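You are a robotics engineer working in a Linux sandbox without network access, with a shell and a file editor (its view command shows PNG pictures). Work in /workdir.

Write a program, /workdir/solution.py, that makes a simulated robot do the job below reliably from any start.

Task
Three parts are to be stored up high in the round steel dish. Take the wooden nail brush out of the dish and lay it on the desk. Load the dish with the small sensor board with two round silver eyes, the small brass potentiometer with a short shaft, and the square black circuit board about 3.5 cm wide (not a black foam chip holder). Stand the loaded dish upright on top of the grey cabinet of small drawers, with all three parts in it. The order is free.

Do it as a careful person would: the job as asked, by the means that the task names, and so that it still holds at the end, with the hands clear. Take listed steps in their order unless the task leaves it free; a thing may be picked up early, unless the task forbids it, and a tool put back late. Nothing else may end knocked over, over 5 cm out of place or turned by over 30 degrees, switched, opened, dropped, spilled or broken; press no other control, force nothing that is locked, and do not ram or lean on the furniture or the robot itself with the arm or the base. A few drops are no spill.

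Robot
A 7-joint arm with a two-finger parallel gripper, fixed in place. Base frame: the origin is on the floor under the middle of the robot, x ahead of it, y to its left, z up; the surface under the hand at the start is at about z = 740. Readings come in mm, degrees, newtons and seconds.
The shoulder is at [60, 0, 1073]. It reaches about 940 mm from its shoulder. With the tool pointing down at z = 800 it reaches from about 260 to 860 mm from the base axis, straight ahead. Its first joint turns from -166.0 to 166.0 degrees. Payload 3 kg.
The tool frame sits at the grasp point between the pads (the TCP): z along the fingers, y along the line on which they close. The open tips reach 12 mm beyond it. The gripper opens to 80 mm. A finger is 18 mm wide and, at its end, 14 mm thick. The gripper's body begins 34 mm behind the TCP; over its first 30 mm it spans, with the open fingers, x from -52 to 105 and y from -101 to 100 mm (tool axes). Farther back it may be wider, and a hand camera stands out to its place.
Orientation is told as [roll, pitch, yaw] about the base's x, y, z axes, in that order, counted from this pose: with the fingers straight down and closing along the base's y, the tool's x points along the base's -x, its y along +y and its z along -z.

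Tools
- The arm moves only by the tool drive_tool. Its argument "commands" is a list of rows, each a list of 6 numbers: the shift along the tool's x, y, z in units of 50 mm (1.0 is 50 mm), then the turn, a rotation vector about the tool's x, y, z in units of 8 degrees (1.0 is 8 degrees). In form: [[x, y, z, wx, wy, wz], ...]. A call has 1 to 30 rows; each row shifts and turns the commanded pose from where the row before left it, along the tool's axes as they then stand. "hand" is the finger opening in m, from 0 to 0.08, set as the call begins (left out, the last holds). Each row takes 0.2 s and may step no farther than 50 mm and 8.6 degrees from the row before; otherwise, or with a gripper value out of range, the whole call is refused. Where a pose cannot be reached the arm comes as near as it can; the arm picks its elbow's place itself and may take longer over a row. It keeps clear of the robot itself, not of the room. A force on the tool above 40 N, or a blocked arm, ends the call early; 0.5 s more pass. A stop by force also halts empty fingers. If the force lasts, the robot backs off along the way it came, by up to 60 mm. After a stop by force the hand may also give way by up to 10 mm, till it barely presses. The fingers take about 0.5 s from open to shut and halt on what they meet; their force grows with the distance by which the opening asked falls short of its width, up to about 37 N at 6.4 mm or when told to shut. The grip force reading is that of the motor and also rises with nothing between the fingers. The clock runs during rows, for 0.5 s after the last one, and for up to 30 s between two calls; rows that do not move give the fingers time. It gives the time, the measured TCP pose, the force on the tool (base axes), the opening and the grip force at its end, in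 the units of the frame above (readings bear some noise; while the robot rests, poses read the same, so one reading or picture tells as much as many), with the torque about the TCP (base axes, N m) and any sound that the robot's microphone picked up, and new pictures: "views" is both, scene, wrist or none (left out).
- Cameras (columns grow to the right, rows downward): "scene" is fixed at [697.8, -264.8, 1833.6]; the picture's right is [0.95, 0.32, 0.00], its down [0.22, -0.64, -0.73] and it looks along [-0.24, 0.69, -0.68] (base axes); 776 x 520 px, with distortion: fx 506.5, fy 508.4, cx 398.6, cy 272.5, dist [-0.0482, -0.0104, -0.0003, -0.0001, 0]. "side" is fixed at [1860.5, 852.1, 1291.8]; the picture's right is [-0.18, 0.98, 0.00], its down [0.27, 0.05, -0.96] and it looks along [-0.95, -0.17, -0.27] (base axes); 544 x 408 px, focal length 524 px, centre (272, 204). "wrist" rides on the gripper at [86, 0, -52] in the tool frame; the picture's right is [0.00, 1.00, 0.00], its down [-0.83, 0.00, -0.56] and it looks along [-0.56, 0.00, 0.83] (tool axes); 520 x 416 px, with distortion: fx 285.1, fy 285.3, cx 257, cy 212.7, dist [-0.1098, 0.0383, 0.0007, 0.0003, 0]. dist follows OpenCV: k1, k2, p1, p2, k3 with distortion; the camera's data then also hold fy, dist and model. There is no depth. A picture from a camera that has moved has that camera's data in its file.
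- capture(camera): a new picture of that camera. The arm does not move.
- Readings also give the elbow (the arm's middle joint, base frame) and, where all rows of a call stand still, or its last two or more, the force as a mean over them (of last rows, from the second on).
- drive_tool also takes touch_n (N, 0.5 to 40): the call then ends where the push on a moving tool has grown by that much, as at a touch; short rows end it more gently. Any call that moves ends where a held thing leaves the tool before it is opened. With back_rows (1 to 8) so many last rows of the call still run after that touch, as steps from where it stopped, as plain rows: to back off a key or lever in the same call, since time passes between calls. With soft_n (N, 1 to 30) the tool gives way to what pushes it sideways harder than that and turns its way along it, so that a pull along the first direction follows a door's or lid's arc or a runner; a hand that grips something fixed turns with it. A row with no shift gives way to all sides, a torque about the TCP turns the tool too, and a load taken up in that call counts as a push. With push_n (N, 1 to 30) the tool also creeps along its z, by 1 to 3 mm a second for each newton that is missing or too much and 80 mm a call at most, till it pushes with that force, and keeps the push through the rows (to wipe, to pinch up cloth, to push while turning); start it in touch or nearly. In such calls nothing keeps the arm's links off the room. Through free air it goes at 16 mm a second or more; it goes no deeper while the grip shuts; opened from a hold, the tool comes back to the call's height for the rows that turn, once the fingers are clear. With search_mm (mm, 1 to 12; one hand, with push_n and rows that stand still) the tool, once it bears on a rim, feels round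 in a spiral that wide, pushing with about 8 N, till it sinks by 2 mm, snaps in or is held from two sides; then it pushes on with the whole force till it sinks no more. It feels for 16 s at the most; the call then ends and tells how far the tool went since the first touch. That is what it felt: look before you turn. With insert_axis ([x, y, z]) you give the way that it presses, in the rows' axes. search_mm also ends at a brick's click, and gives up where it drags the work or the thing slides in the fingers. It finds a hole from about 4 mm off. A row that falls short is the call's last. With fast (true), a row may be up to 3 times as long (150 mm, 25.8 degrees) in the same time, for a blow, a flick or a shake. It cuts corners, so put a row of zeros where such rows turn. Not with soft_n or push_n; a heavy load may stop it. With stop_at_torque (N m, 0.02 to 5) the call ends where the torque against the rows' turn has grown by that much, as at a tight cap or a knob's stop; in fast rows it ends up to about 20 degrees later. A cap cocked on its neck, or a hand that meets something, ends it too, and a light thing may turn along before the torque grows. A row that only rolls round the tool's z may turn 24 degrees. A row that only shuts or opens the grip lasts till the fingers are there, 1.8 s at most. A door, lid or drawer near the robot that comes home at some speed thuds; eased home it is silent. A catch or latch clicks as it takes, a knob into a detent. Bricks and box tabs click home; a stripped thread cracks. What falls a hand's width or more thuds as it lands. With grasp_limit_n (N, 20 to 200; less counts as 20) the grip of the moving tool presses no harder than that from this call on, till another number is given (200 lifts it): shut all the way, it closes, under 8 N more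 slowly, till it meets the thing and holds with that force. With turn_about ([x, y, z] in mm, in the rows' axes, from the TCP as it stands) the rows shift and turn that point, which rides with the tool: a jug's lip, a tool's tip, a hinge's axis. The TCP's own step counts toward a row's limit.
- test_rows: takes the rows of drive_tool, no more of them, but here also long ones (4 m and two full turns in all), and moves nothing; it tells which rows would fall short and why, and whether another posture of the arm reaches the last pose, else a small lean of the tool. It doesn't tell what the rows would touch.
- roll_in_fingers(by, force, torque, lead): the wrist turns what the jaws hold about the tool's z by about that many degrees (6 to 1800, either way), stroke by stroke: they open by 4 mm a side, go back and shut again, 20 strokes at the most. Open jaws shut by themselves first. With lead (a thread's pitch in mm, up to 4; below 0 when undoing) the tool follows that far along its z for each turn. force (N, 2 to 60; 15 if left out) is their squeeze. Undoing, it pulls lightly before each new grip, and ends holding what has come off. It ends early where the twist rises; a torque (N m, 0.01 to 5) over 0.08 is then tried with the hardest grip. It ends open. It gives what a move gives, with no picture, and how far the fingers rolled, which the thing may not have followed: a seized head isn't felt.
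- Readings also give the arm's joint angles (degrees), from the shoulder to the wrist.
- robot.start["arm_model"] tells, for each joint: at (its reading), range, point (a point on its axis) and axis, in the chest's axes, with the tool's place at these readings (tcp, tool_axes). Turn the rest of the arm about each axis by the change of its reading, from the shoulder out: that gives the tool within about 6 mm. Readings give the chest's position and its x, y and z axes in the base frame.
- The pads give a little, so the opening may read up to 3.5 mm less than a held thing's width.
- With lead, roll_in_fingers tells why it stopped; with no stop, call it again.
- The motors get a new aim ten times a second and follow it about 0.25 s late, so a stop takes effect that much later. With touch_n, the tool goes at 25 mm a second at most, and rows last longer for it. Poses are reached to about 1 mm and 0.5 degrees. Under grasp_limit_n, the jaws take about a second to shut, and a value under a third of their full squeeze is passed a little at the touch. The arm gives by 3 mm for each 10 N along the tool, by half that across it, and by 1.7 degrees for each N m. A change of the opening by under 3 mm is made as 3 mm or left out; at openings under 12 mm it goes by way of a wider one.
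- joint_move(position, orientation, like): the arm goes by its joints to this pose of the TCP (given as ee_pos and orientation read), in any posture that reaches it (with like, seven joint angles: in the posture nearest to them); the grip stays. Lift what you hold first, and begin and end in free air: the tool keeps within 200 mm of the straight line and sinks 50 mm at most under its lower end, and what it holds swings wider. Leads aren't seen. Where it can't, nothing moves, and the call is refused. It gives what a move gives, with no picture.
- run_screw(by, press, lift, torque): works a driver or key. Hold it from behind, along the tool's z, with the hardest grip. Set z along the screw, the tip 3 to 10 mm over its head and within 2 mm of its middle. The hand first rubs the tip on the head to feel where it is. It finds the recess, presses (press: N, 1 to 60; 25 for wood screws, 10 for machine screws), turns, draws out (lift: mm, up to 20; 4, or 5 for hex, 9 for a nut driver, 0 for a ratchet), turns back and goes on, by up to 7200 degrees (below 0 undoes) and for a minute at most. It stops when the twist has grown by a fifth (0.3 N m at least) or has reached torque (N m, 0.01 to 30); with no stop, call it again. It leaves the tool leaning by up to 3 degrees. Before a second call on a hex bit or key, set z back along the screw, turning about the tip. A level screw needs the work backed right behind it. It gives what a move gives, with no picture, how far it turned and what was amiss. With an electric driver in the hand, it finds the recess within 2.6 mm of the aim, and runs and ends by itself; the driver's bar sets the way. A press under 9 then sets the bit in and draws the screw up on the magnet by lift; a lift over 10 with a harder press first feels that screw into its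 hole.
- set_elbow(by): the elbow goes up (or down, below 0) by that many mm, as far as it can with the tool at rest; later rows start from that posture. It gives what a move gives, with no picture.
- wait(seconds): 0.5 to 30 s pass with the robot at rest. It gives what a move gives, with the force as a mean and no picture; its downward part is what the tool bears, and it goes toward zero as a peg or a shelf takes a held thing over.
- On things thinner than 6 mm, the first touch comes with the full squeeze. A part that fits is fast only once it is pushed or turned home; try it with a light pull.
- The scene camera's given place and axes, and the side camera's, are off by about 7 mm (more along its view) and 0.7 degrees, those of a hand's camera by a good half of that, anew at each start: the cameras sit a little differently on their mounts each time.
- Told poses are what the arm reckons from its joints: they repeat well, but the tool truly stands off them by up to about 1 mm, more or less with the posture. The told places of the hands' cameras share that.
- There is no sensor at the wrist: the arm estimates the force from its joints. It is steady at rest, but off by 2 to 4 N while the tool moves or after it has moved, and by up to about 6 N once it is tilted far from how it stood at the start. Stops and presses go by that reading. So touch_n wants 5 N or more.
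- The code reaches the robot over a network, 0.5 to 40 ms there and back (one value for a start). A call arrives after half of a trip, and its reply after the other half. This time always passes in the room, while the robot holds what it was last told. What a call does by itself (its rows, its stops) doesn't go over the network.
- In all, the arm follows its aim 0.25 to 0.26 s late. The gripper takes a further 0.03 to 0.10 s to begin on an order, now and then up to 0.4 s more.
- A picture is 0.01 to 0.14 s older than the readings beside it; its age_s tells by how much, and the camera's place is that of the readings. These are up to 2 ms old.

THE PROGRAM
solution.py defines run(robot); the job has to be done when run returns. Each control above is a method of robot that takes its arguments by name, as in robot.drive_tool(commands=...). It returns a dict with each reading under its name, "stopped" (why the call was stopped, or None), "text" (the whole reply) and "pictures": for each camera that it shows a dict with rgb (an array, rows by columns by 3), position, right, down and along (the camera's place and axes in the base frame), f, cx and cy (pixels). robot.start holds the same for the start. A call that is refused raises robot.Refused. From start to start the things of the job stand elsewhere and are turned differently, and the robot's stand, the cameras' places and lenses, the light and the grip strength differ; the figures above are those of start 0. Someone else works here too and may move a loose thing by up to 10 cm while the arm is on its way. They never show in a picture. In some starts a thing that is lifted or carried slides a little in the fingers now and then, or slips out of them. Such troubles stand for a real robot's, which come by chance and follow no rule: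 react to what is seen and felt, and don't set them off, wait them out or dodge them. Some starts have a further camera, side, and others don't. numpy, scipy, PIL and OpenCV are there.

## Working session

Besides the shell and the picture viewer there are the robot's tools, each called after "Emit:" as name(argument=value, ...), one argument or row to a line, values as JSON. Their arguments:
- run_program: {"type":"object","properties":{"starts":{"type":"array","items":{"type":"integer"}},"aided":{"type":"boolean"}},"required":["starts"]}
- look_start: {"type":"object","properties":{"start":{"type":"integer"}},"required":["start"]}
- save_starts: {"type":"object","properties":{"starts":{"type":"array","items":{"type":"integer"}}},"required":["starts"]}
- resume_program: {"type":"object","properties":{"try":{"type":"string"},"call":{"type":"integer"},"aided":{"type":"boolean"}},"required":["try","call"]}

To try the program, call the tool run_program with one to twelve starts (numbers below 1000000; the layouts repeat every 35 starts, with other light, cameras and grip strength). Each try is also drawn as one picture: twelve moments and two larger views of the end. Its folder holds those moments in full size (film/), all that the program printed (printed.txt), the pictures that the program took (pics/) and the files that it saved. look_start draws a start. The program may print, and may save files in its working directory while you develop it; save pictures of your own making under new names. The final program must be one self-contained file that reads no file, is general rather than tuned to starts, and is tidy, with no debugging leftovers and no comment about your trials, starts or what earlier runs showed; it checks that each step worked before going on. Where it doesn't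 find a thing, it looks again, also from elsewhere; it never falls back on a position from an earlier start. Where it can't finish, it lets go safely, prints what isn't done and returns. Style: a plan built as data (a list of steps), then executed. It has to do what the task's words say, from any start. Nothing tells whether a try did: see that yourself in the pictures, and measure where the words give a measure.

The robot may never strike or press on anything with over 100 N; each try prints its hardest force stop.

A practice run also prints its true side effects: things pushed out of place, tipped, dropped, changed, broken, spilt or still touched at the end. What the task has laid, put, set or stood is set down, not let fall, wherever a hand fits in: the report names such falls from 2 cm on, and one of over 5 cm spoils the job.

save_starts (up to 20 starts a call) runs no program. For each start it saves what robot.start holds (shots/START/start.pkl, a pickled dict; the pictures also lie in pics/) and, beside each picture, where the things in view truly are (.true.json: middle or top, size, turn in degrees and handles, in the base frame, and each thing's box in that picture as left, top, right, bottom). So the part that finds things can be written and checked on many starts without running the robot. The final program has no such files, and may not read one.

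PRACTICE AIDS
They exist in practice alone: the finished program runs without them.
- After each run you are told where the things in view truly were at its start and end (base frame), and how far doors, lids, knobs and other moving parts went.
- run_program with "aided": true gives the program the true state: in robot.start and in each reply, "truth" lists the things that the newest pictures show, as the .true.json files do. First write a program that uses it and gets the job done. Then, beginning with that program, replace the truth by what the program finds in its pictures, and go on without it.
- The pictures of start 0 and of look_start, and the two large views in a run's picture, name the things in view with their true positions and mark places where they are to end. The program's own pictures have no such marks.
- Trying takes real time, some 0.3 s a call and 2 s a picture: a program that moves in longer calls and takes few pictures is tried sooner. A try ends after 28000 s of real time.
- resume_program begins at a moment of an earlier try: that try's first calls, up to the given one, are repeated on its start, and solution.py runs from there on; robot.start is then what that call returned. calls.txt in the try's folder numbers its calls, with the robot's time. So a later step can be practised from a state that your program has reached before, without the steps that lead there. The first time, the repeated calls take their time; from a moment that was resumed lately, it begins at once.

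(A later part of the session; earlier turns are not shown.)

View /workdir/v/a.png

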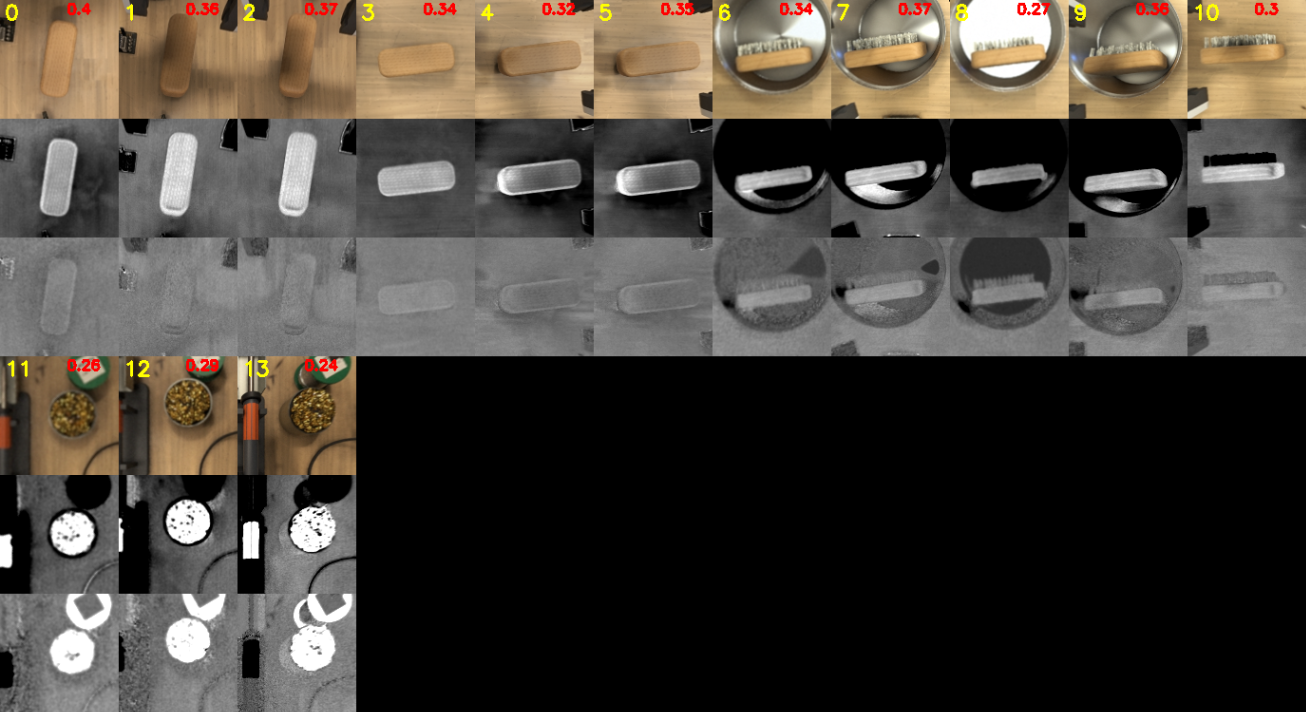

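```bash
cd /workdir && ls && wc -l src/* && cat src/a_head.py src/b_arm.py
```

```text
base.py
collect.py
debug.py
ex.sh
foam.pkl
fp0.txt
fp1.txt
kin.py
lg.sh
lib.py
mk.sh
mont.py
pics
r.pkl
runs
shots
solution.py
src
start0
sub.py
t1.py
t2.py
t3.py
t4.py
t5.py
t6.py
t7.py
t8.py
t9.py
tab.py
v
  109 src/a_head.py
  151 src/b_arm.py
  120 src/c_view.py
   90 src/d_desk.py
  204 src/e_shapes.py
  450 src/f_job.py
 1124 total
"""Empty the steel dish, load it with three small parts and stand it on the drawer cabinet.

Lengths are mm, angles degrees. A pose is [x, y, z, roll, pitch, yaw] of the TCP in the base frame.
"""
import itertools
from collections import Counter, namedtuple
from contextlib import suppress
from dataclasses import dataclass, replace

import cv2
import numpy as np
from scipy import ndimage
from scipy.cluster.vq import kmeans2
from scipy.spatial.transform import Rotation

DESK_Z = 740.0
REACH = 900.0
TIP = 12.0
OPEN = 80.0
UP = np.array([0.0, 0.0, 1.0])
TOOL_DOWN = np.diag([-1.0, 1.0, -1.0])
PAD_MIDDLE = np.array([0.0, 6.0, 1.5])
CAMERA_ON_TOOL = np.array([86.0, 0.0, -52.0])


class Trouble(Exception):
    """A step did not work; it may be tried again after a new look."""


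# ---------------------------------------------------------------- geometry

def heading(angle):
    """Level unit vector(s) at this angle from the base's x."""
    a = np.radians(angle)
    return np.stack([np.cos(a), np.sin(a), np.zeros_like(a)], -1)


def turn_z(angle):
    return Rotation.from_euler("z", angle, degrees=True).as_matrix()


def axes_of(pose):
    """The tool's axes, as columns, for one pose or many."""
    return Rotation.from_euler("xyz", np.asarray(pose)[..., 3:], degrees=True).as_matrix() @ TOOL_DOWN


def in_base(pose, points):
    """Points given in the tool's frame, in the base frame, for one pose or many."""
    return np.asarray(points) @ np.swapaxes(axes_of(pose), -1, -2) + np.asarray(pose)[..., None, :3]


def shifted(pose, shift):
    out = np.array(pose, float)
    out[..., :3] += shift
    return out


def combinations(*values):
    """One array for each argument, running through all their combinations."""
    return np.array(list(itertools.product(*values)), float).T


def lattice(xs, ys, zs):
    return combinations(xs, ys, zs).T


def ramp(value, low, high):
    return np.clip((value - low) / (high - low), 0, 1).astype(np.float32)


def blur(image, sigma):
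    return cv2.GaussianBlur(image.astype(np.float32), (0, 0), sigma)


def disc(radius):
    return cv2.getStructuringElement(cv2.MORPH_ELLIPSE, (2 * max(1, int(round(radius))) + 1,) * 2)


class Grid:
    """A square, level raster: columns run along x and rows along y."""

    def __init__(self, centre, half, step):
        self.step = step
        self.size = 2 * int(round(half / step)) + 1
        self.middle = np.array(centre[:2], float)
        self.origin = self.middle - step * (self.size // 2)

    def point(self, row, col):
        return self.origin + self.step * np.stack([col, row], -1)

    def points(self):
        return self.point(*np.indices((self.size, self.size)))

    def best(self, score):
        return self.point(*np.unravel_index(np.argmax(score), score.shape))

    def cells(self, points):
        """The rows and the columns that the points fall in."""
        cell = np.rint((points[..., :2] - self.origin) / self.step).astype(int).clip(0, self.size - 1)
        return cell[..., 1], cell[..., 0]

    def draw(self, clouds):
        """The share of each cell that the convex hulls of these point clouds cover."""
        fine = np.zeros((4 * self.size, 4 * self.size), np.uint8)
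        for cloud in clouds:
            corners = np.rint(4 * (cloud[:, :2] - self.origin) / self.step + 1.5).astype(np.int32)
            cv2.fillConvexPoly(fine, cv2.convexHull(corners), 255)
        return cv2.resize(fine, (self.size, self.size), interpolation=cv2.INTER_AREA).astype(np.float32) / 255


# ---------------------------------------------------------------- the arm

class Kinematics:
    """Judges poses by the elbow-up posture that reaches them."""

    LIMITS = np.array([[-155, 155], [-90, 90], [-1, 1], [38, 170], [-75, 75], [7, 165], [-195, 105]])
    MARGINS = np.array([20, 15, 0.5, 18, 35, 14, 25])

    def __init__(self, start):
        model, chest = start["arm_model"], np.array(start["chest position"])
        self.at = np.array(model["at"])
        self.pivots = np.array(model["point"]) + chest
        self.axes = np.array(model["axis"]) / np.linalg.norm(model["axis"], axis=1)[:, None]
        self.tcp = np.array(model["tcp"]) + chest
        self.tool = np.array(model["tool_axes"]).T
        self.shoulder = self.pivots[0]

    def bearing(self, point):
        offset = np.asarray(point)[..., :2] - self.shoulder[:2]
        return np.degrees(np.arctan2(offset[..., 1], offset[..., 0]))

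    def radius(self, point):
        return np.linalg.norm(np.asarray(point)[..., :2] - self.shoulder[:2], axis=-1)

    def unwound(self, pose):
        """The pose with its yaw counted the way that the last joint can turn to it."""
        pose = np.array(pose, float)
        middle = self.bearing(pose) + 45
        pose[..., 5] = middle + (pose[..., 5] - middle + 180) % 360 - 180
        return pose

    def between(self, first, last, count):
        """Poses from first to last, on an arc round the shoulder."""
        ends = self.unwound([first, last])
        ends[:, :2] = np.column_stack([self.radius(ends), self.bearing(ends)])
        poses = np.linspace(ends[0], ends[1], count + 1)
        poses[:, :2] = self.shoulder[:2] + poses[:, :1] * heading(poses[:, 1])[:, :2]
        return poses

    def forward(self, joints):
        """The TCP's places, the tool's axes and the Jacobians for many postures."""
        turn, shift = np.tile(np.eye(3), (len(joints), 1, 1)), np.zeros((len(joints), 3))
        pivots, axes = [], []
        for pivot, axis, angle in zip(self.pivots, self.axes, np.radians(joints - self.at).T):
            pivots.append(turn @ pivot + shift)
            axes.append(turn @ axis)
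            turn = turn @ Rotation.from_rotvec(angle[:, None] * axis).as_matrix()
            shift = pivots[-1] - turn @ pivot
        place = turn @ self.tcp + shift
        columns = [np.hstack([np.cross(a, place - p) / 300, a]) for a, p in zip(axes, pivots)]
        return place, turn @ self.tool, np.stack(columns, -1)

    def strain(self, poses, slack=0.0):
        """0 for an easy pose, more near a joint's limit or a straight wrist, infinite out of reach."""
        poses = self.unwound(np.atleast_2d(poses))
        joints = np.tile([0.0, 25, 0, 105, 0, 50, 0], (len(poses), 1))
        joints[:, 0] = self.bearing(poses)
        joints[:, 6] = joints[:, 0] - poses[:, 5]
        wanted = axes_of(poses)
        for _ in range(16):
            place, axes, jacobian = self.forward(joints)
            jacobian[:, :, 2] = 0
            twist = Rotation.from_matrix(wanted @ axes.transpose(0, 2, 1)).as_rotvec()
            error = np.hstack([(poses[:, :3] - place) / 300, twist])
            normal = jacobian @ jacobian.transpose(0, 2, 1) + 1e-3 * np.eye(6)
            step = jacobian.transpose(0, 2, 1) @ np.linalg.solve(normal, error[..., None])
            joints += np.degrees(step[..., 0]).clip(-25, 25)
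        room = (np.minimum(joints - self.LIMITS[:, 0], self.LIMITS[:, 1] - joints) + slack) / self.MARGINS
        reached = (np.abs(error).max(1) < 0.004) & (room.min(1) > 0)
        return np.where(reached, ((1 - room.clip(0, 1)) ** 2).sum(1), np.inf)


class Slipped(Trouble):
    """The held thing has left the fingers."""


class Arm:
    """Moves and grips, each checked against the readings."""

    REST = [0.0] * 6

    def __init__(self, robot):
        self.robot = robot
        self.reply = robot.start
        self.model = Kinematics(robot.start)
        self.holding = False

    @property
    def pose(self):
        return self.model.unwound(self.reply["ee_pos"] + self.reply["orientation"])

    @property
    def width(self):
        return self.reply["width"]

    def drive(self, rows, **options):
        """Run the rows; True if a touch ended them."""
        for first in range(0, len(rows), 30):
            self.reply = self.robot.drive_tool(commands=rows[first:first + 30], **options)
            stopped = self.reply["stopped"] or ""
            if self.holding and ("left the tool" in stopped or self.width < 0.6):
                self.holding = False
                raise Slipped("it slipped out of the fingers")
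            if stopped or "out of reach" in self.reply["text"]:
                return bool(stopped)
        return False

    @staticmethod
    def rows_through(poses):
        back = axes_of(poses).transpose(0, 2, 1)
        shifts = back[:-1] @ np.diff(poses[:, :3], axis=0)[..., None]
        turns = Rotation.from_matrix(back[:-1] @ axes_of(poses[1:])).as_rotvec(degrees=True)
        return np.hstack([shifts[..., 0] / 50, turns / 8]).tolist()

    def rows_to(self, pose, step):
        way = self.model.between(self.pose, pose, 20)
        fastest = 20 * np.linalg.norm(np.diff(way[:, :3], axis=0), axis=1).max()
        count = 1 + int(max(fastest / step, np.abs(way[-1, 3:] - way[0, 3:]).sum() / min(7.5, step / 4)))
        return self.rows_through(self.model.between(self.pose, pose, count))

    def can_follow(self, poses):
        """Ask the robot itself, which also knows of its own body."""
        some = np.unique(np.linspace(0, len(poses) - 1, 31).round().astype(int))
        return "short by" not in self.robot.test_rows(commands=self.rows_through(poses[some]))["text"]

    def move(self, pose, step=40.0):
        """Go through free air to the pose."""
        if self.drive(self.rows_to(pose, step) + [self.REST]):
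            raise Trouble("the arm met something on its way")
        if np.linalg.norm(self.pose[:3] - pose[:3]) > 8:
            raise Trouble("the arm fell short of its aim")

    def feel(self, pose):
        """Creep to the pose, slowest at the end; True if the tool touched something on the way."""
        way = self.model.between(self.pose, pose, 400)
        left = np.linalg.norm(way[:, :3] - pose[:3], axis=1)
        rows_left = np.ceil(np.minimum(left, 20) / 1.1 + np.maximum(left - 20, 0) / 3.5 - 1e-6)
        return self.drive(self.rows_through(way[np.diff(rows_left, prepend=np.inf) < 0]), touch_n=6.5)

    def set_fingers(self, opening):
        self.holding = False
        if all(self.drive([self.REST] * 3, hand=float(np.clip(opening, 0, OPEN)) / 1000) for _ in range(3)):
            raise Trouble("the fingers are blocked")

    def raise_elbow(self):
        """Bring a drifted elbow back up, which keeps the wrist from flipping over."""
        joints = self.reply["joint angles"]
        if abs(joints[2] * np.sin(np.radians(joints[1]))) > 3 or abs(joints[2]) > 45:
            self.reply = self.robot.set_elbow(by=150)
```

```bash
cd /workdir && cat src/c_view.py src/d_desk.py
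```

```text
# ---------------------------------------------------------------- pictures

def colour_channels(rgb):
    """Warmth (red over blue), tint (green over the others) and brightness, all as logarithms."""
    log = np.log(blur(rgb, 0.7) + 8)
    red, green, blue = log.transpose(2, 0, 1)
    return np.dstack([red - blue, green - 0.55 * red - 0.45 * blue, log.mean(2)])


def wood_colour(rgb):
    """The colour channels of the desk: the commonest bright and warm colour in the picture."""
    pixels = colour_channels(rgb).reshape(-1, 3)
    pixels = pixels[np.abs(pixels[:, 1] - 0.035) < 0.06]
    votes, edges = np.histogram(pixels[:, 0], 65, (0.25, 0.9), weights=np.exp(2 * pixels[:, 2]))
    warmth = edges[np.argmax(ndimage.gaussian_filter1d(votes, 4) * np.exp(5 * edges[1:]))]
    pixels = pixels[np.abs(pixels[:, 0] - warmth) < 0.06]
    return np.median(pixels[pixels[:, 2] > np.median(pixels[:, 2])], axis=0)


class View:
    """An undistorted picture with its camera, and what each pixel looks like."""

    BORDER = 20

    def __init__(self, picture, wood):
        axes = np.column_stack([picture[name] for name in ("right", "down", "along")])
        self.axes = Rotation.from_matrix(axes).as_matrix()
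        self.place = np.array(picture["position"], float)
        lens = np.array([[picture["f"], 0, picture["cx"]], [0, picture.get("fy", picture["f"]), picture["cy"]],
                         [0, 0, 1.0]])
        self.lens = lens + [[0, 0, self.BORDER], [0, 0, self.BORDER], [0, 0, 0]]
        rows, cols = picture["rgb"].shape[:2]
        maps = cv2.initUndistortRectifyMap(lens, np.array(picture.get("dist", np.zeros(5)), float), None, self.lens,
                                           (cols + 2 * self.BORDER, rows + 2 * self.BORDER), cv2.CV_32FC1)
        self.rgb = cv2.remap(picture["rgb"], *maps, cv2.INTER_CUBIC, borderMode=cv2.BORDER_REPLICATE)
        self.seen = (cv2.remap(np.ones((rows, cols), np.float32), *maps, cv2.INTER_LINEAR) > 0.99).astype(np.float32)
        self.colour = colour_channels(self.rgb)
        self.looks = self.classify(wood)

    def classify(self, wood):
        """Compare each pixel with the wood round about it, which follows shadows and sheen."""
        overall = change = self.colour - wood
        for tolerance in ([0.13, 0.05, 0.8], [0.09, 0.05, 0.5], [0.08, 0.05, 0.4]):
            bare = cv2.erode((np.abs(change) < tolerance).all(2).astype(np.float32), np.ones((7, 7)))
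            weighted = np.dstack([self.colour * bare[..., None], bare])
            coarse = cv2.resize(weighted, None, fx=0.25, fy=0.25, interpolation=cv2.INTER_AREA)
            local = cv2.resize(blur(coarse, 3) + 0.03 * blur(coarse, 12), bare.shape[::-1])
            change = self.colour - (local[..., :3] + 0.001 * wood) / (local[..., 3:] + 0.001)
        warmth, tint, light = change.transpose(2, 0, 1)
        solid = np.maximum.reduce([ramp(-warmth, 0.07, 0.25), ramp(warmth, 0.12, 0.3), ramp(-light, 0.35, 0.85),
                                   ramp(np.abs(tint), 0.05, 0.11)])
        return {"solid": solid, "wood": 1 - solid, "lit wood": (1 - solid) * (overall[..., 2] > -0.55),
                "brass": ramp(warmth, 0.08, 0.3) * ramp(tint, 0.0, 0.07), "beech": ramp(overall[..., 0], -0.12, 0.33)}

    def pixels(self, points):
        ray = (points - self.place) @ self.axes @ self.lens.T
        return ray[..., :2] / np.maximum(ray[..., 2:], 1e-3)

    def share_seen(self, points):
        return ndimage.map_coordinates(self.seen, self.pixels(points)[:, ::-1].T, order=0).mean()

    def hide(self, corners):
        """Leave out what lies behind this convex body."""
        outline = cv2.convexHull(self.pixels(corners).clip(-3000, 3000).astype(np.int32))
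        cv2.fillConvexPoly(self.seen, outline, 0)

    def cast(self, points, z):
        """Where the points are seen against the level plane at z."""
        ray = points - self.place
        return self.place[:2] + ray[..., :2] * (z - self.place[2]) / ray[..., 2:]

    def warp(self, grid, z):
        """The homography from a grid's cells, at the height z, to the pixels."""
        to_world = np.array([[grid.step, 0, grid.origin[0]], [0, grid.step, grid.origin[1]], [0, 0, z]])
        to_world[:, 2] -= self.place
        return self.lens @ self.axes.T @ to_world

    def flatten(self, image, grid, z):
        """The image as it falls on the level plane at z."""
        return cv2.warpPerspective(image, self.warp(grid, z), (grid.size, grid.size),
                                   flags=cv2.INTER_LINEAR | cv2.WARP_INVERSE_MAP)

    def detail(self, grid, z):
        """How much sharp detail there is on the level plane at z; glare and sheen have little."""
        light = self.colour[..., 2]
        return self.flatten(blur(np.abs(blur(light, 0.6) - blur(light, 1.8)), 1.5), grid, z)

    def edges(self, grid, z):
        """The colour's slope on the level plane at z: its square, and that as a vector with its angle doubled."""
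        pixel = np.linalg.norm(self.place - np.r_[grid.middle, z]) / self.lens[0, 0] / grid.step
        flat = blur(self.flatten(blur(self.colour, min(1.0, 0.5 / pixel)), grid, z), max(0.8, 0.7 * pixel))
        dy, dx = np.array(np.gradient(flat, axis=(0, 1))) * max(1, pixel)
        return (dx * dx + dy * dy).sum(2), np.dstack([(dx * dx - dy * dy).sum(2), 2 * (dx * dy).sum(2)])


def first_sight(robot):
    """The views of the start, each with the wood colour that it shows round about the place under the hand."""
    under, views = Grid(robot.start["ee_pos"], 260, 4.0), []
    for name in ("scene", "wrist"):
        view = View(robot.start["pictures"][name], np.zeros(3))
        view.looks = view.classify(wood_colour(view.flatten(view.rgb * view.seen[..., None], under, DESK_Z)))
        views.append(view)
    return views


def mount_shift(views, pose, opening):
    """How far the hand camera sits from its told place, in its own axes, judged by the two dark finger pads."""
    view, backlit = views[-1], np.max([view.colour[..., 2] for view in views], 0)
    pads = in_base(pose, [PAD_MIDDLE * (1, side, 1) + (0, side * opening / 2, 0) for side in (-1, 1)])
    across = []
    for col, row in np.rint(view.pixels(pads)).astype(int):
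        window = backlit[row - 60:row + 61, col - 60:col + 61]
        dark = blur(ramp(np.percentile(window, 70) - window, 0.35, 0.6), 13)[30:-30, 30:-30]
        down, right = ndimage.center_of_mass(np.maximum(dark - 0.93 * dark.max(), 1e-9))
        ray = view.axes @ np.linalg.solve(view.lens, [col - 30 + right, row - 30 + down, 1])
        across.append(np.eye(3) - np.outer(ray, ray) / (ray @ ray))
    place = np.linalg.solve(across[0] + across[1], across[0] @ pads[0] + across[1] @ pads[1])
    return ((place - view.place) @ view.axes).clip(-12, 12)


# ---------------------------------------------------------------- the desk and the room above it

def finger_points(opening, sides=(-1, 1)):
    """Points on the fingers, in the tool's frame."""
    return np.vstack([lattice((-9, 0, 9), side * (opening / 2 + np.linspace(inner, outer, 3)), [z]) for side in sides
                      for z, inner, outer in ((TIP, 0, 14), (-2, 0, 16), (-16, 4, 27), (-30, 10, 40))])


def hand_points(opening):
    """Points on the underside of the fingers, the gripper's body, its camera and the wrist."""
    return np.vstack([
        finger_points(opening),
        lattice(np.linspace(-27, 27, 4), np.linspace(-94, 94, 13), [-34]),
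        lattice((-33, -11, 11, 33), (-101, 101), [-40]),
        lattice((-52, -40), (-22, 0, 22), [-42]),
        lattice((75, 94), (-22, 0, 22), [-46]), lattice([106], (-22, 0, 22), [-55]),
        110 * heading(np.arange(0, 360, 30.0)) - 140 * UP])


class Relief:
    """Heights over the desk, to judge how near a pose comes to things."""

    MARGINS = (3, 8, 16)
    WEIGHTS = (0.3, 0.08, 0.02)

    def __init__(self, grid, heights):
        grown = [cv2.dilate(heights.astype(np.float32), disc(margin / grid.step)) for margin in self.MARGINS]
        self.grid, self.tops = grid, [np.where(layer > 0, DESK_Z + layer, -np.inf) for layer in grown]

    def crowding(self, points):
        """A cost for each set of points: 0 if all are well clear, high if any is inside something."""
        cells = self.grid.cells(points)
        depths = [top[cells] - points[..., 2] for top in self.tops]
        nearness = sum(weight * ramp(depth, -margin, 8).sum(-1)
                       for depth, margin, weight in zip(depths, self.MARGINS, self.WEIGHTS))
        return nearness + 3 * ramp(depths[0], 0, 8).max(-1)


def bare_wood(grid, views, share):
    """The largest stretch of the desk's plane that this share of the views shows as wood."""
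    wood = sum(view.flatten(view.looks["lit wood"] * view.seen, grid, DESK_Z) for view in views)
    seen = sum(view.flatten(view.seen, grid, DESK_Z) for view in views)
    labels, count = ndimage.label(ndimage.binary_opening(wood > share * np.maximum(seen, 1), np.ones((9, 9))))
    if not count:
        raise Trouble("the desk is not in sight")
    return labels == 1 + np.argmax(np.bincount(labels.ravel())[1:])


class Desk:
    """The desk's outline, and the space above it that the pictures have shown to be empty."""

    LEVELS = np.r_[np.arange(0, 72, 4), np.arange(80, 330, 20)].astype(float)
    LOW = LEVELS < 72

    def __init__(self, grid, views):
        self.grid = grid
        corners = cv2.boxPoints(cv2.minAreaRect(grid.points()[bare_wood(grid, views, 0.55)].astype(np.float32)))
        self.top = grid.draw([corners])
        self.middle = grid.draw([0.72 * corners + 0.28 * corners.mean(0)]) > 0.5
        self.core = cv2.erode(self.top, disc(2)) > 0.5
        self.inner = ndimage.distance_transform_edt(self.core) * grid.step > 45
        away, self.nearest = ndimage.distance_transform_edt(~self.core, return_indices=True)
        self.away = away * grid.step
        self.empty = np.zeros((len(self.LEVELS), grid.size, grid.size), bool)
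        self.doubtful = np.zeros_like(self.empty)

    def carve(self, view):
        """All that lies on a line of sight to bare wood is empty; what lies beside the desk is disregarded."""
        over = cv2.warpPerspective(self.core.astype(np.float32), view.warp(self.grid, DESK_Z), view.seen.shape[::-1])
        view.looks["solid"] = over * view.looks["solid"] + 0.35 * (1 - over)
        wood = cv2.erode((view.looks["wood"] > 0.6) * view.seen, np.ones((2, 2)))
        layers = np.dstack([wood, over * view.seen])
        for empty, doubtful, level in zip(self.empty, self.doubtful, DESK_Z + self.LEVELS):
            if level < view.place[2] - 40:
                flat = view.flatten(layers, self.grid, level) > 0.7
                empty |= flat[..., 0]
                doubtful |= flat[..., 1]

    def clear(self, sighting):
        """Take a thing of known shape out of the record of unknown ones."""
        self.empty[:, cv2.dilate(self.grid.draw([sighting.corners()]), disc(8 / self.grid.step)) > 0.5] = True

    def heights(self):
        """How high unknown things may stand or hang over each cell; beyond the edge, as high as at the edge."""
        tops = np.r_[self.LEVELS, self.LEVELS[-1]].astype(np.float32)
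        standing = tops[np.cumprod(~self.empty, 0, dtype=np.uint8).sum(0)]
        hanging = ((self.doubtful & ~self.empty)[self.LOW] * tops[1:][self.LOW, None, None]).max(0)
        return np.maximum(standing, hanging * self.inner)[tuple(self.nearest)] * (self.away < 200)
```

```bash
cd /workdir && cat src/e_shapes.py
```

```text
# ---------------------------------------------------------------- shapes and how they are found

def box(half_x, half_y, low, high):
    return lattice((-half_x, half_x), (-half_y, half_y), (low, high))


def post(radius, low, high, x=0.0, y=0.0):
    """An upright cylinder."""
    ring = radius * heading(np.arange(0, 360, 20.0)) + (x, y, 0)
    return np.vstack([ring + low * UP, ring + high * UP])


def roller(radius, first, last, z):
    """A cylinder that lies along y."""
    return post(radius, first, last, y=z)[:, [0, 2, 1]]


@dataclass
class Sighting:
    """A shape's foot point and turn, and how well it fits the pictures there."""
    shape: "Shape"
    place: np.ndarray
    yaw: float
    score: float

    def corners(self):
        return self.shape.corners @ turn_z(self.yaw).T + self.place


class Shape:
    """Something to be matched against pictures, on level ground at a known height."""

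    radius, height, period, guesses = 0.0, 0.0, 360, 1

    def fit(self, views, near, half, step, yaws):
        grid = Grid(near, half + self.radius + 12, step)
        scores = self.scores(views, grid, near[2], yaws)
        scores[:, np.abs(grid.points() - near[:2]).max(2) > half] = -1
        best = np.argmax(scores.max((1, 2)))
        return Sighting(self, np.r_[grid.best(scores[best]), near[2]], yaws[best], float(scores[best].max()))

    def find(self, views, near, half, allowed=None):
        """Sightings within half of near, the best first."""
        grid = Grid(near, half + self.radius + 12, max(4.0, self.radius / 30))
        promise = self.promise(views, grid, near[2])
        wanted = (promise == ndimage.maximum_filter(promise, 7)) & (np.abs(grid.points() - near[:2]).max(2) <= half)
        if allowed:
            wanted &= allowed(grid.points())
        spots = grid.points()[wanted][np.argsort(-promise[wanted])[:self.guesses]]
        found = [self.fit(views, np.r_[spot, near[2]], 14, grid.step / 2, self.turns) for spot in spots]
        return sorted(found, key=lambda sighting: -sighting.score)

    def refine(self, views, rough):
        yaws = rough.yaw + np.linspace(-0.7, 0.7, 11) * self.period / len(self.turns)
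        return self.fit(views, rough.place, 5, 0.5 + self.radius / 150, yaws)

    def identify(self, views, rough):
        """The exact fit, with all doubts about a rough one settled."""
        return self.refine(views, rough)


class Body(Shape):
    """Convex pieces, matched by their silhouettes; each layer is (weight, look, pieces)."""

    def __init__(self, period, *layers):
        self.period, self.turns, self.guesses = period, np.arange(0, period, 12.0), 8
        self.layers = layers
        self.corners = np.vstack([piece for _, _, pieces in layers for piece in pieces])
        self.radius, self.height = np.hypot(*self.corners[:, :2].T).max(), self.corners[:, 2].max()

    def promise(self, views, grid, ground):
        """High where a blob of the right size and look lies."""
        level, size = ground + self.height / 2, self.radius / grid.step
        total, count = 0.0, 0.2
        for view in views:
            look = sum(weight * view.looks[name] for weight, name, _ in self.layers)
            look, seen = view.flatten(look, grid, level), view.flatten(view.seen, grid, level)
            seen *= np.linalg.norm(grid.points() - view.place[:2], axis=2) < 1.2 * (view.place[2] - level)
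            total += seen * (blur(look, 0.4 * size) - 1.3 * blur(look, 1.1 * size))
            count += seen
        return total / count

    def scores(self, views, grid, ground, yaws):
        """In the nearest view: the look inside the silhouette less that in a band round it."""
        level, centre = ground + self.height / 2, np.r_[grid.middle, ground]
        views = [view for view in views if view.share_seen(centre + post(0.8 * self.radius, 0, self.height)) > 0.9]
        scores = np.zeros((len(yaws), grid.size, grid.size), np.float32)
        if not views:
            return scores
        view = min(views, key=lambda view: np.linalg.norm(view.place - centre))
        patch = Grid(centre, self.radius + 0.6 * self.height + 6, grid.step)
        for weight, name, pieces in self.layers:
            look = view.flatten(view.looks[name], grid, level)
            for score, yaw in zip(scores, yaws):
                inside = patch.draw([view.cast(piece @ turn_z(yaw).T + centre, level) for piece in pieces])
                round_it = cv2.dilate(inside, disc(4.5 / grid.step)) - inside
                kernel = inside / inside.sum() - round_it / round_it.sum()
                score += weight * cv2.filter2D(look, -1, kernel)
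        return scores


class Board(Body):
    """The nearly square circuit board: wider than a foam chip holder, and not bare round a single chip."""

    FOAM = Body(180, (1, "solid", [box(13, 17, 0, 8)]))

    def identify(self, views, rough):
        """Its rows of components run along its x; they tell its turn better than its sides do."""
        turned = [replace(rough, yaw=rough.yaw + quarter) for quarter in (0, 90)]
        grid = Grid(rough.place, 12, 0.7)
        strength, direction = views[-1].edges(grid, rough.place[2] + 6)
        grain = (direction / (strength[..., None] + 0.1 ** 2)).mean((0, 1))
        best = max((self.refine(views, guess) for guess in turned),
                   key=lambda fit: fit.score - 0.5 * grain @ heading(2 * fit.yaw)[:2])
        foam = max(self.FOAM.refine(views, guess).score for guess in turned)
        is_board = best.score > foam - 0.02 and self.speck_spread(views[-1], best.place) > 4.6
        return best if is_board else replace(best, score=0.0)

    @staticmethod
    def speck_spread(view, place):
        """How far the bright specks on it spread, in the direction where that is least."""
        grid = Grid(place, 24, 0.5)
        light = blur(view.flatten(view.colour[..., 2].copy(), grid, place[2] + 6), 0.8)
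        specks = ramp(cv2.morphologyEx(light, cv2.MORPH_TOPHAT, disc(5)), 0.08, 0.2)
        on_it = np.linalg.norm(grid.points() - place[:2], axis=2) < 15
        return np.sqrt(np.linalg.eigvalsh(np.cov(grid.points()[on_it].T, aweights=specks[on_it] + 1e-4))[0])


class Outline(Shape):
    """A level, closed line at a height, matched by the edges along it and, if it is plain, by their lack within."""

    def __init__(self, period, height, corners, plain):
        self.period, self.turns, self.guesses = period, np.arange(0, period, 4.0), 4
        self.height, self.corners, self.plain = height, corners, plain
        self.radius = np.hypot(*corners[:, :2].T).max()
        sides = np.roll(corners, -1, 0) - corners
        self.points = np.vstack([corner + np.arange(0, 1, 1 / np.linalg.norm(side))[:, None] * side
                                 for corner, side in zip(corners, sides)])

    def promise(self, views, grid, ground):
        return self.scores(views, grid, ground, self.turns).max(0)

    def scores(self, views, grid, ground, yaws):
        level, total, count = ground + self.height, 0.0, 0.1
        for view in views:
            strength, direction = view.edges(grid, level)
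            busy = np.maximum(strength / (strength + 0.05 ** 2), view.flatten(view.looks["wood"], grid, level))
            seen = cv2.erode(view.flatten(view.seen, grid, level), np.ones((5, 5)))[..., None]
            total += seen * np.dstack([direction / (strength[..., None] + 0.02 ** 2), busy])
            count += seen
        along_x, along_diagonal, busy = cv2.split(((total + (0, 0, 0.03)) / count).astype(np.float32))
        patch, scores = Grid((0, 0), self.radius + 4, grid.step), []
        for yaw in yaws:
            points = self.points @ turn_z(yaw).T
            dx, dy, _ = (np.roll(points, -1, 0) - points).T
            line = np.zeros((patch.size, patch.size, 3), np.float32)
            np.add.at(line, patch.cells(points), -heading(2 * np.degrees(np.arctan2(dy, dx))) / len(points))
            within = patch.draw([0.85 * points])
            scores.append(cv2.filter2D(along_x, -1, line[..., 0]) + cv2.filter2D(along_diagonal, -1, line[..., 1])
                          - (cv2.filter2D(busy, -1, within / within.sum()) if self.plain else 0))
        return np.array(scores)


# ---------------------------------------------------------------- the things of the job

@dataclass(frozen=True)
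class Thing:
    """How a thing is told and taken: the fingers open by play more than it is wide, and close along its y if they can.

    Their tips go to tip_height over its foot, or to leeway above that, and must end between the two widths.
    """
    name: str
    shape: Shape
    least_score: float
    play: float = 16.0
    tip_height: float = 0.0
    widths: tuple = ()
    leeway: float = 5.0
    easy_lean: float = 10.0
    pins: float = 0.0
    area: float = 0.0


RIM_RADIUS, RIM_HEIGHT, FLOOR_RADIUS, FLOOR_HEIGHT, WALL_LEAN = 74.0, 42.0, 58.0, 14.0, 20.0
RIM_GRIP = (RIM_RADIUS - 3.7, RIM_HEIGHT - 7.5)
POT_CASE = roller(8.3, -10.5, -2.5, 8.3)
POT_SHAFT = roller(3.3, -2.5, 10.5, 8)
BRUSH_BACK = np.vstack([post(10, 22, 34, x, y) for x in (-37, 37) for y in (-8, 8)])
SENSOR_PIECES = [box(10, 22.5, 0, 3), post(8, 0, 14, y=-13.3), post(8, 0, 14, y=13.3)]

CABINET = Thing("cabinet", Outline(180, 300, box(200, 80, 0, 0)[[0, 2, 6, 4]], plain=True), 0.42)
DISH = Thing("dish", Outline(1, RIM_HEIGHT, RIM_RADIUS * heading(np.arange(0, 360, 6.0)), plain=False), 0.55,
             play=26, widths=(1, 8))
BRUSH = Thing("nail brush", Body(180, (1, "beech", [BRUSH_BACK])), 0.25,
              play=22, tip_height=12, widths=(26, 44), leeway=36)
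SENSOR = Thing("sensor board", Body(180, (1, "solid", SENSOR_PIECES)), 0.66,
               tip_height=1.5, widths=(10, 48), pins=7, area=900)
BOARD = Thing("black board", Board(180, (1, "solid", [box(16, 17, 0, 2), box(12, 9, 0, 8)])), 0.68,
              tip_height=-2, widths=(14, 37), leeway=7, easy_lean=4, area=1050)
POT = Thing("potentiometer", Body(360, (0.6, "solid", [POT_CASE, POT_SHAFT]), (0.4, "brass", [POT_CASE])), 0.48,
            tip_height=2, widths=(6, 26), pins=9, area=220)
PARTS = (SENSOR, BOARD, POT)
```

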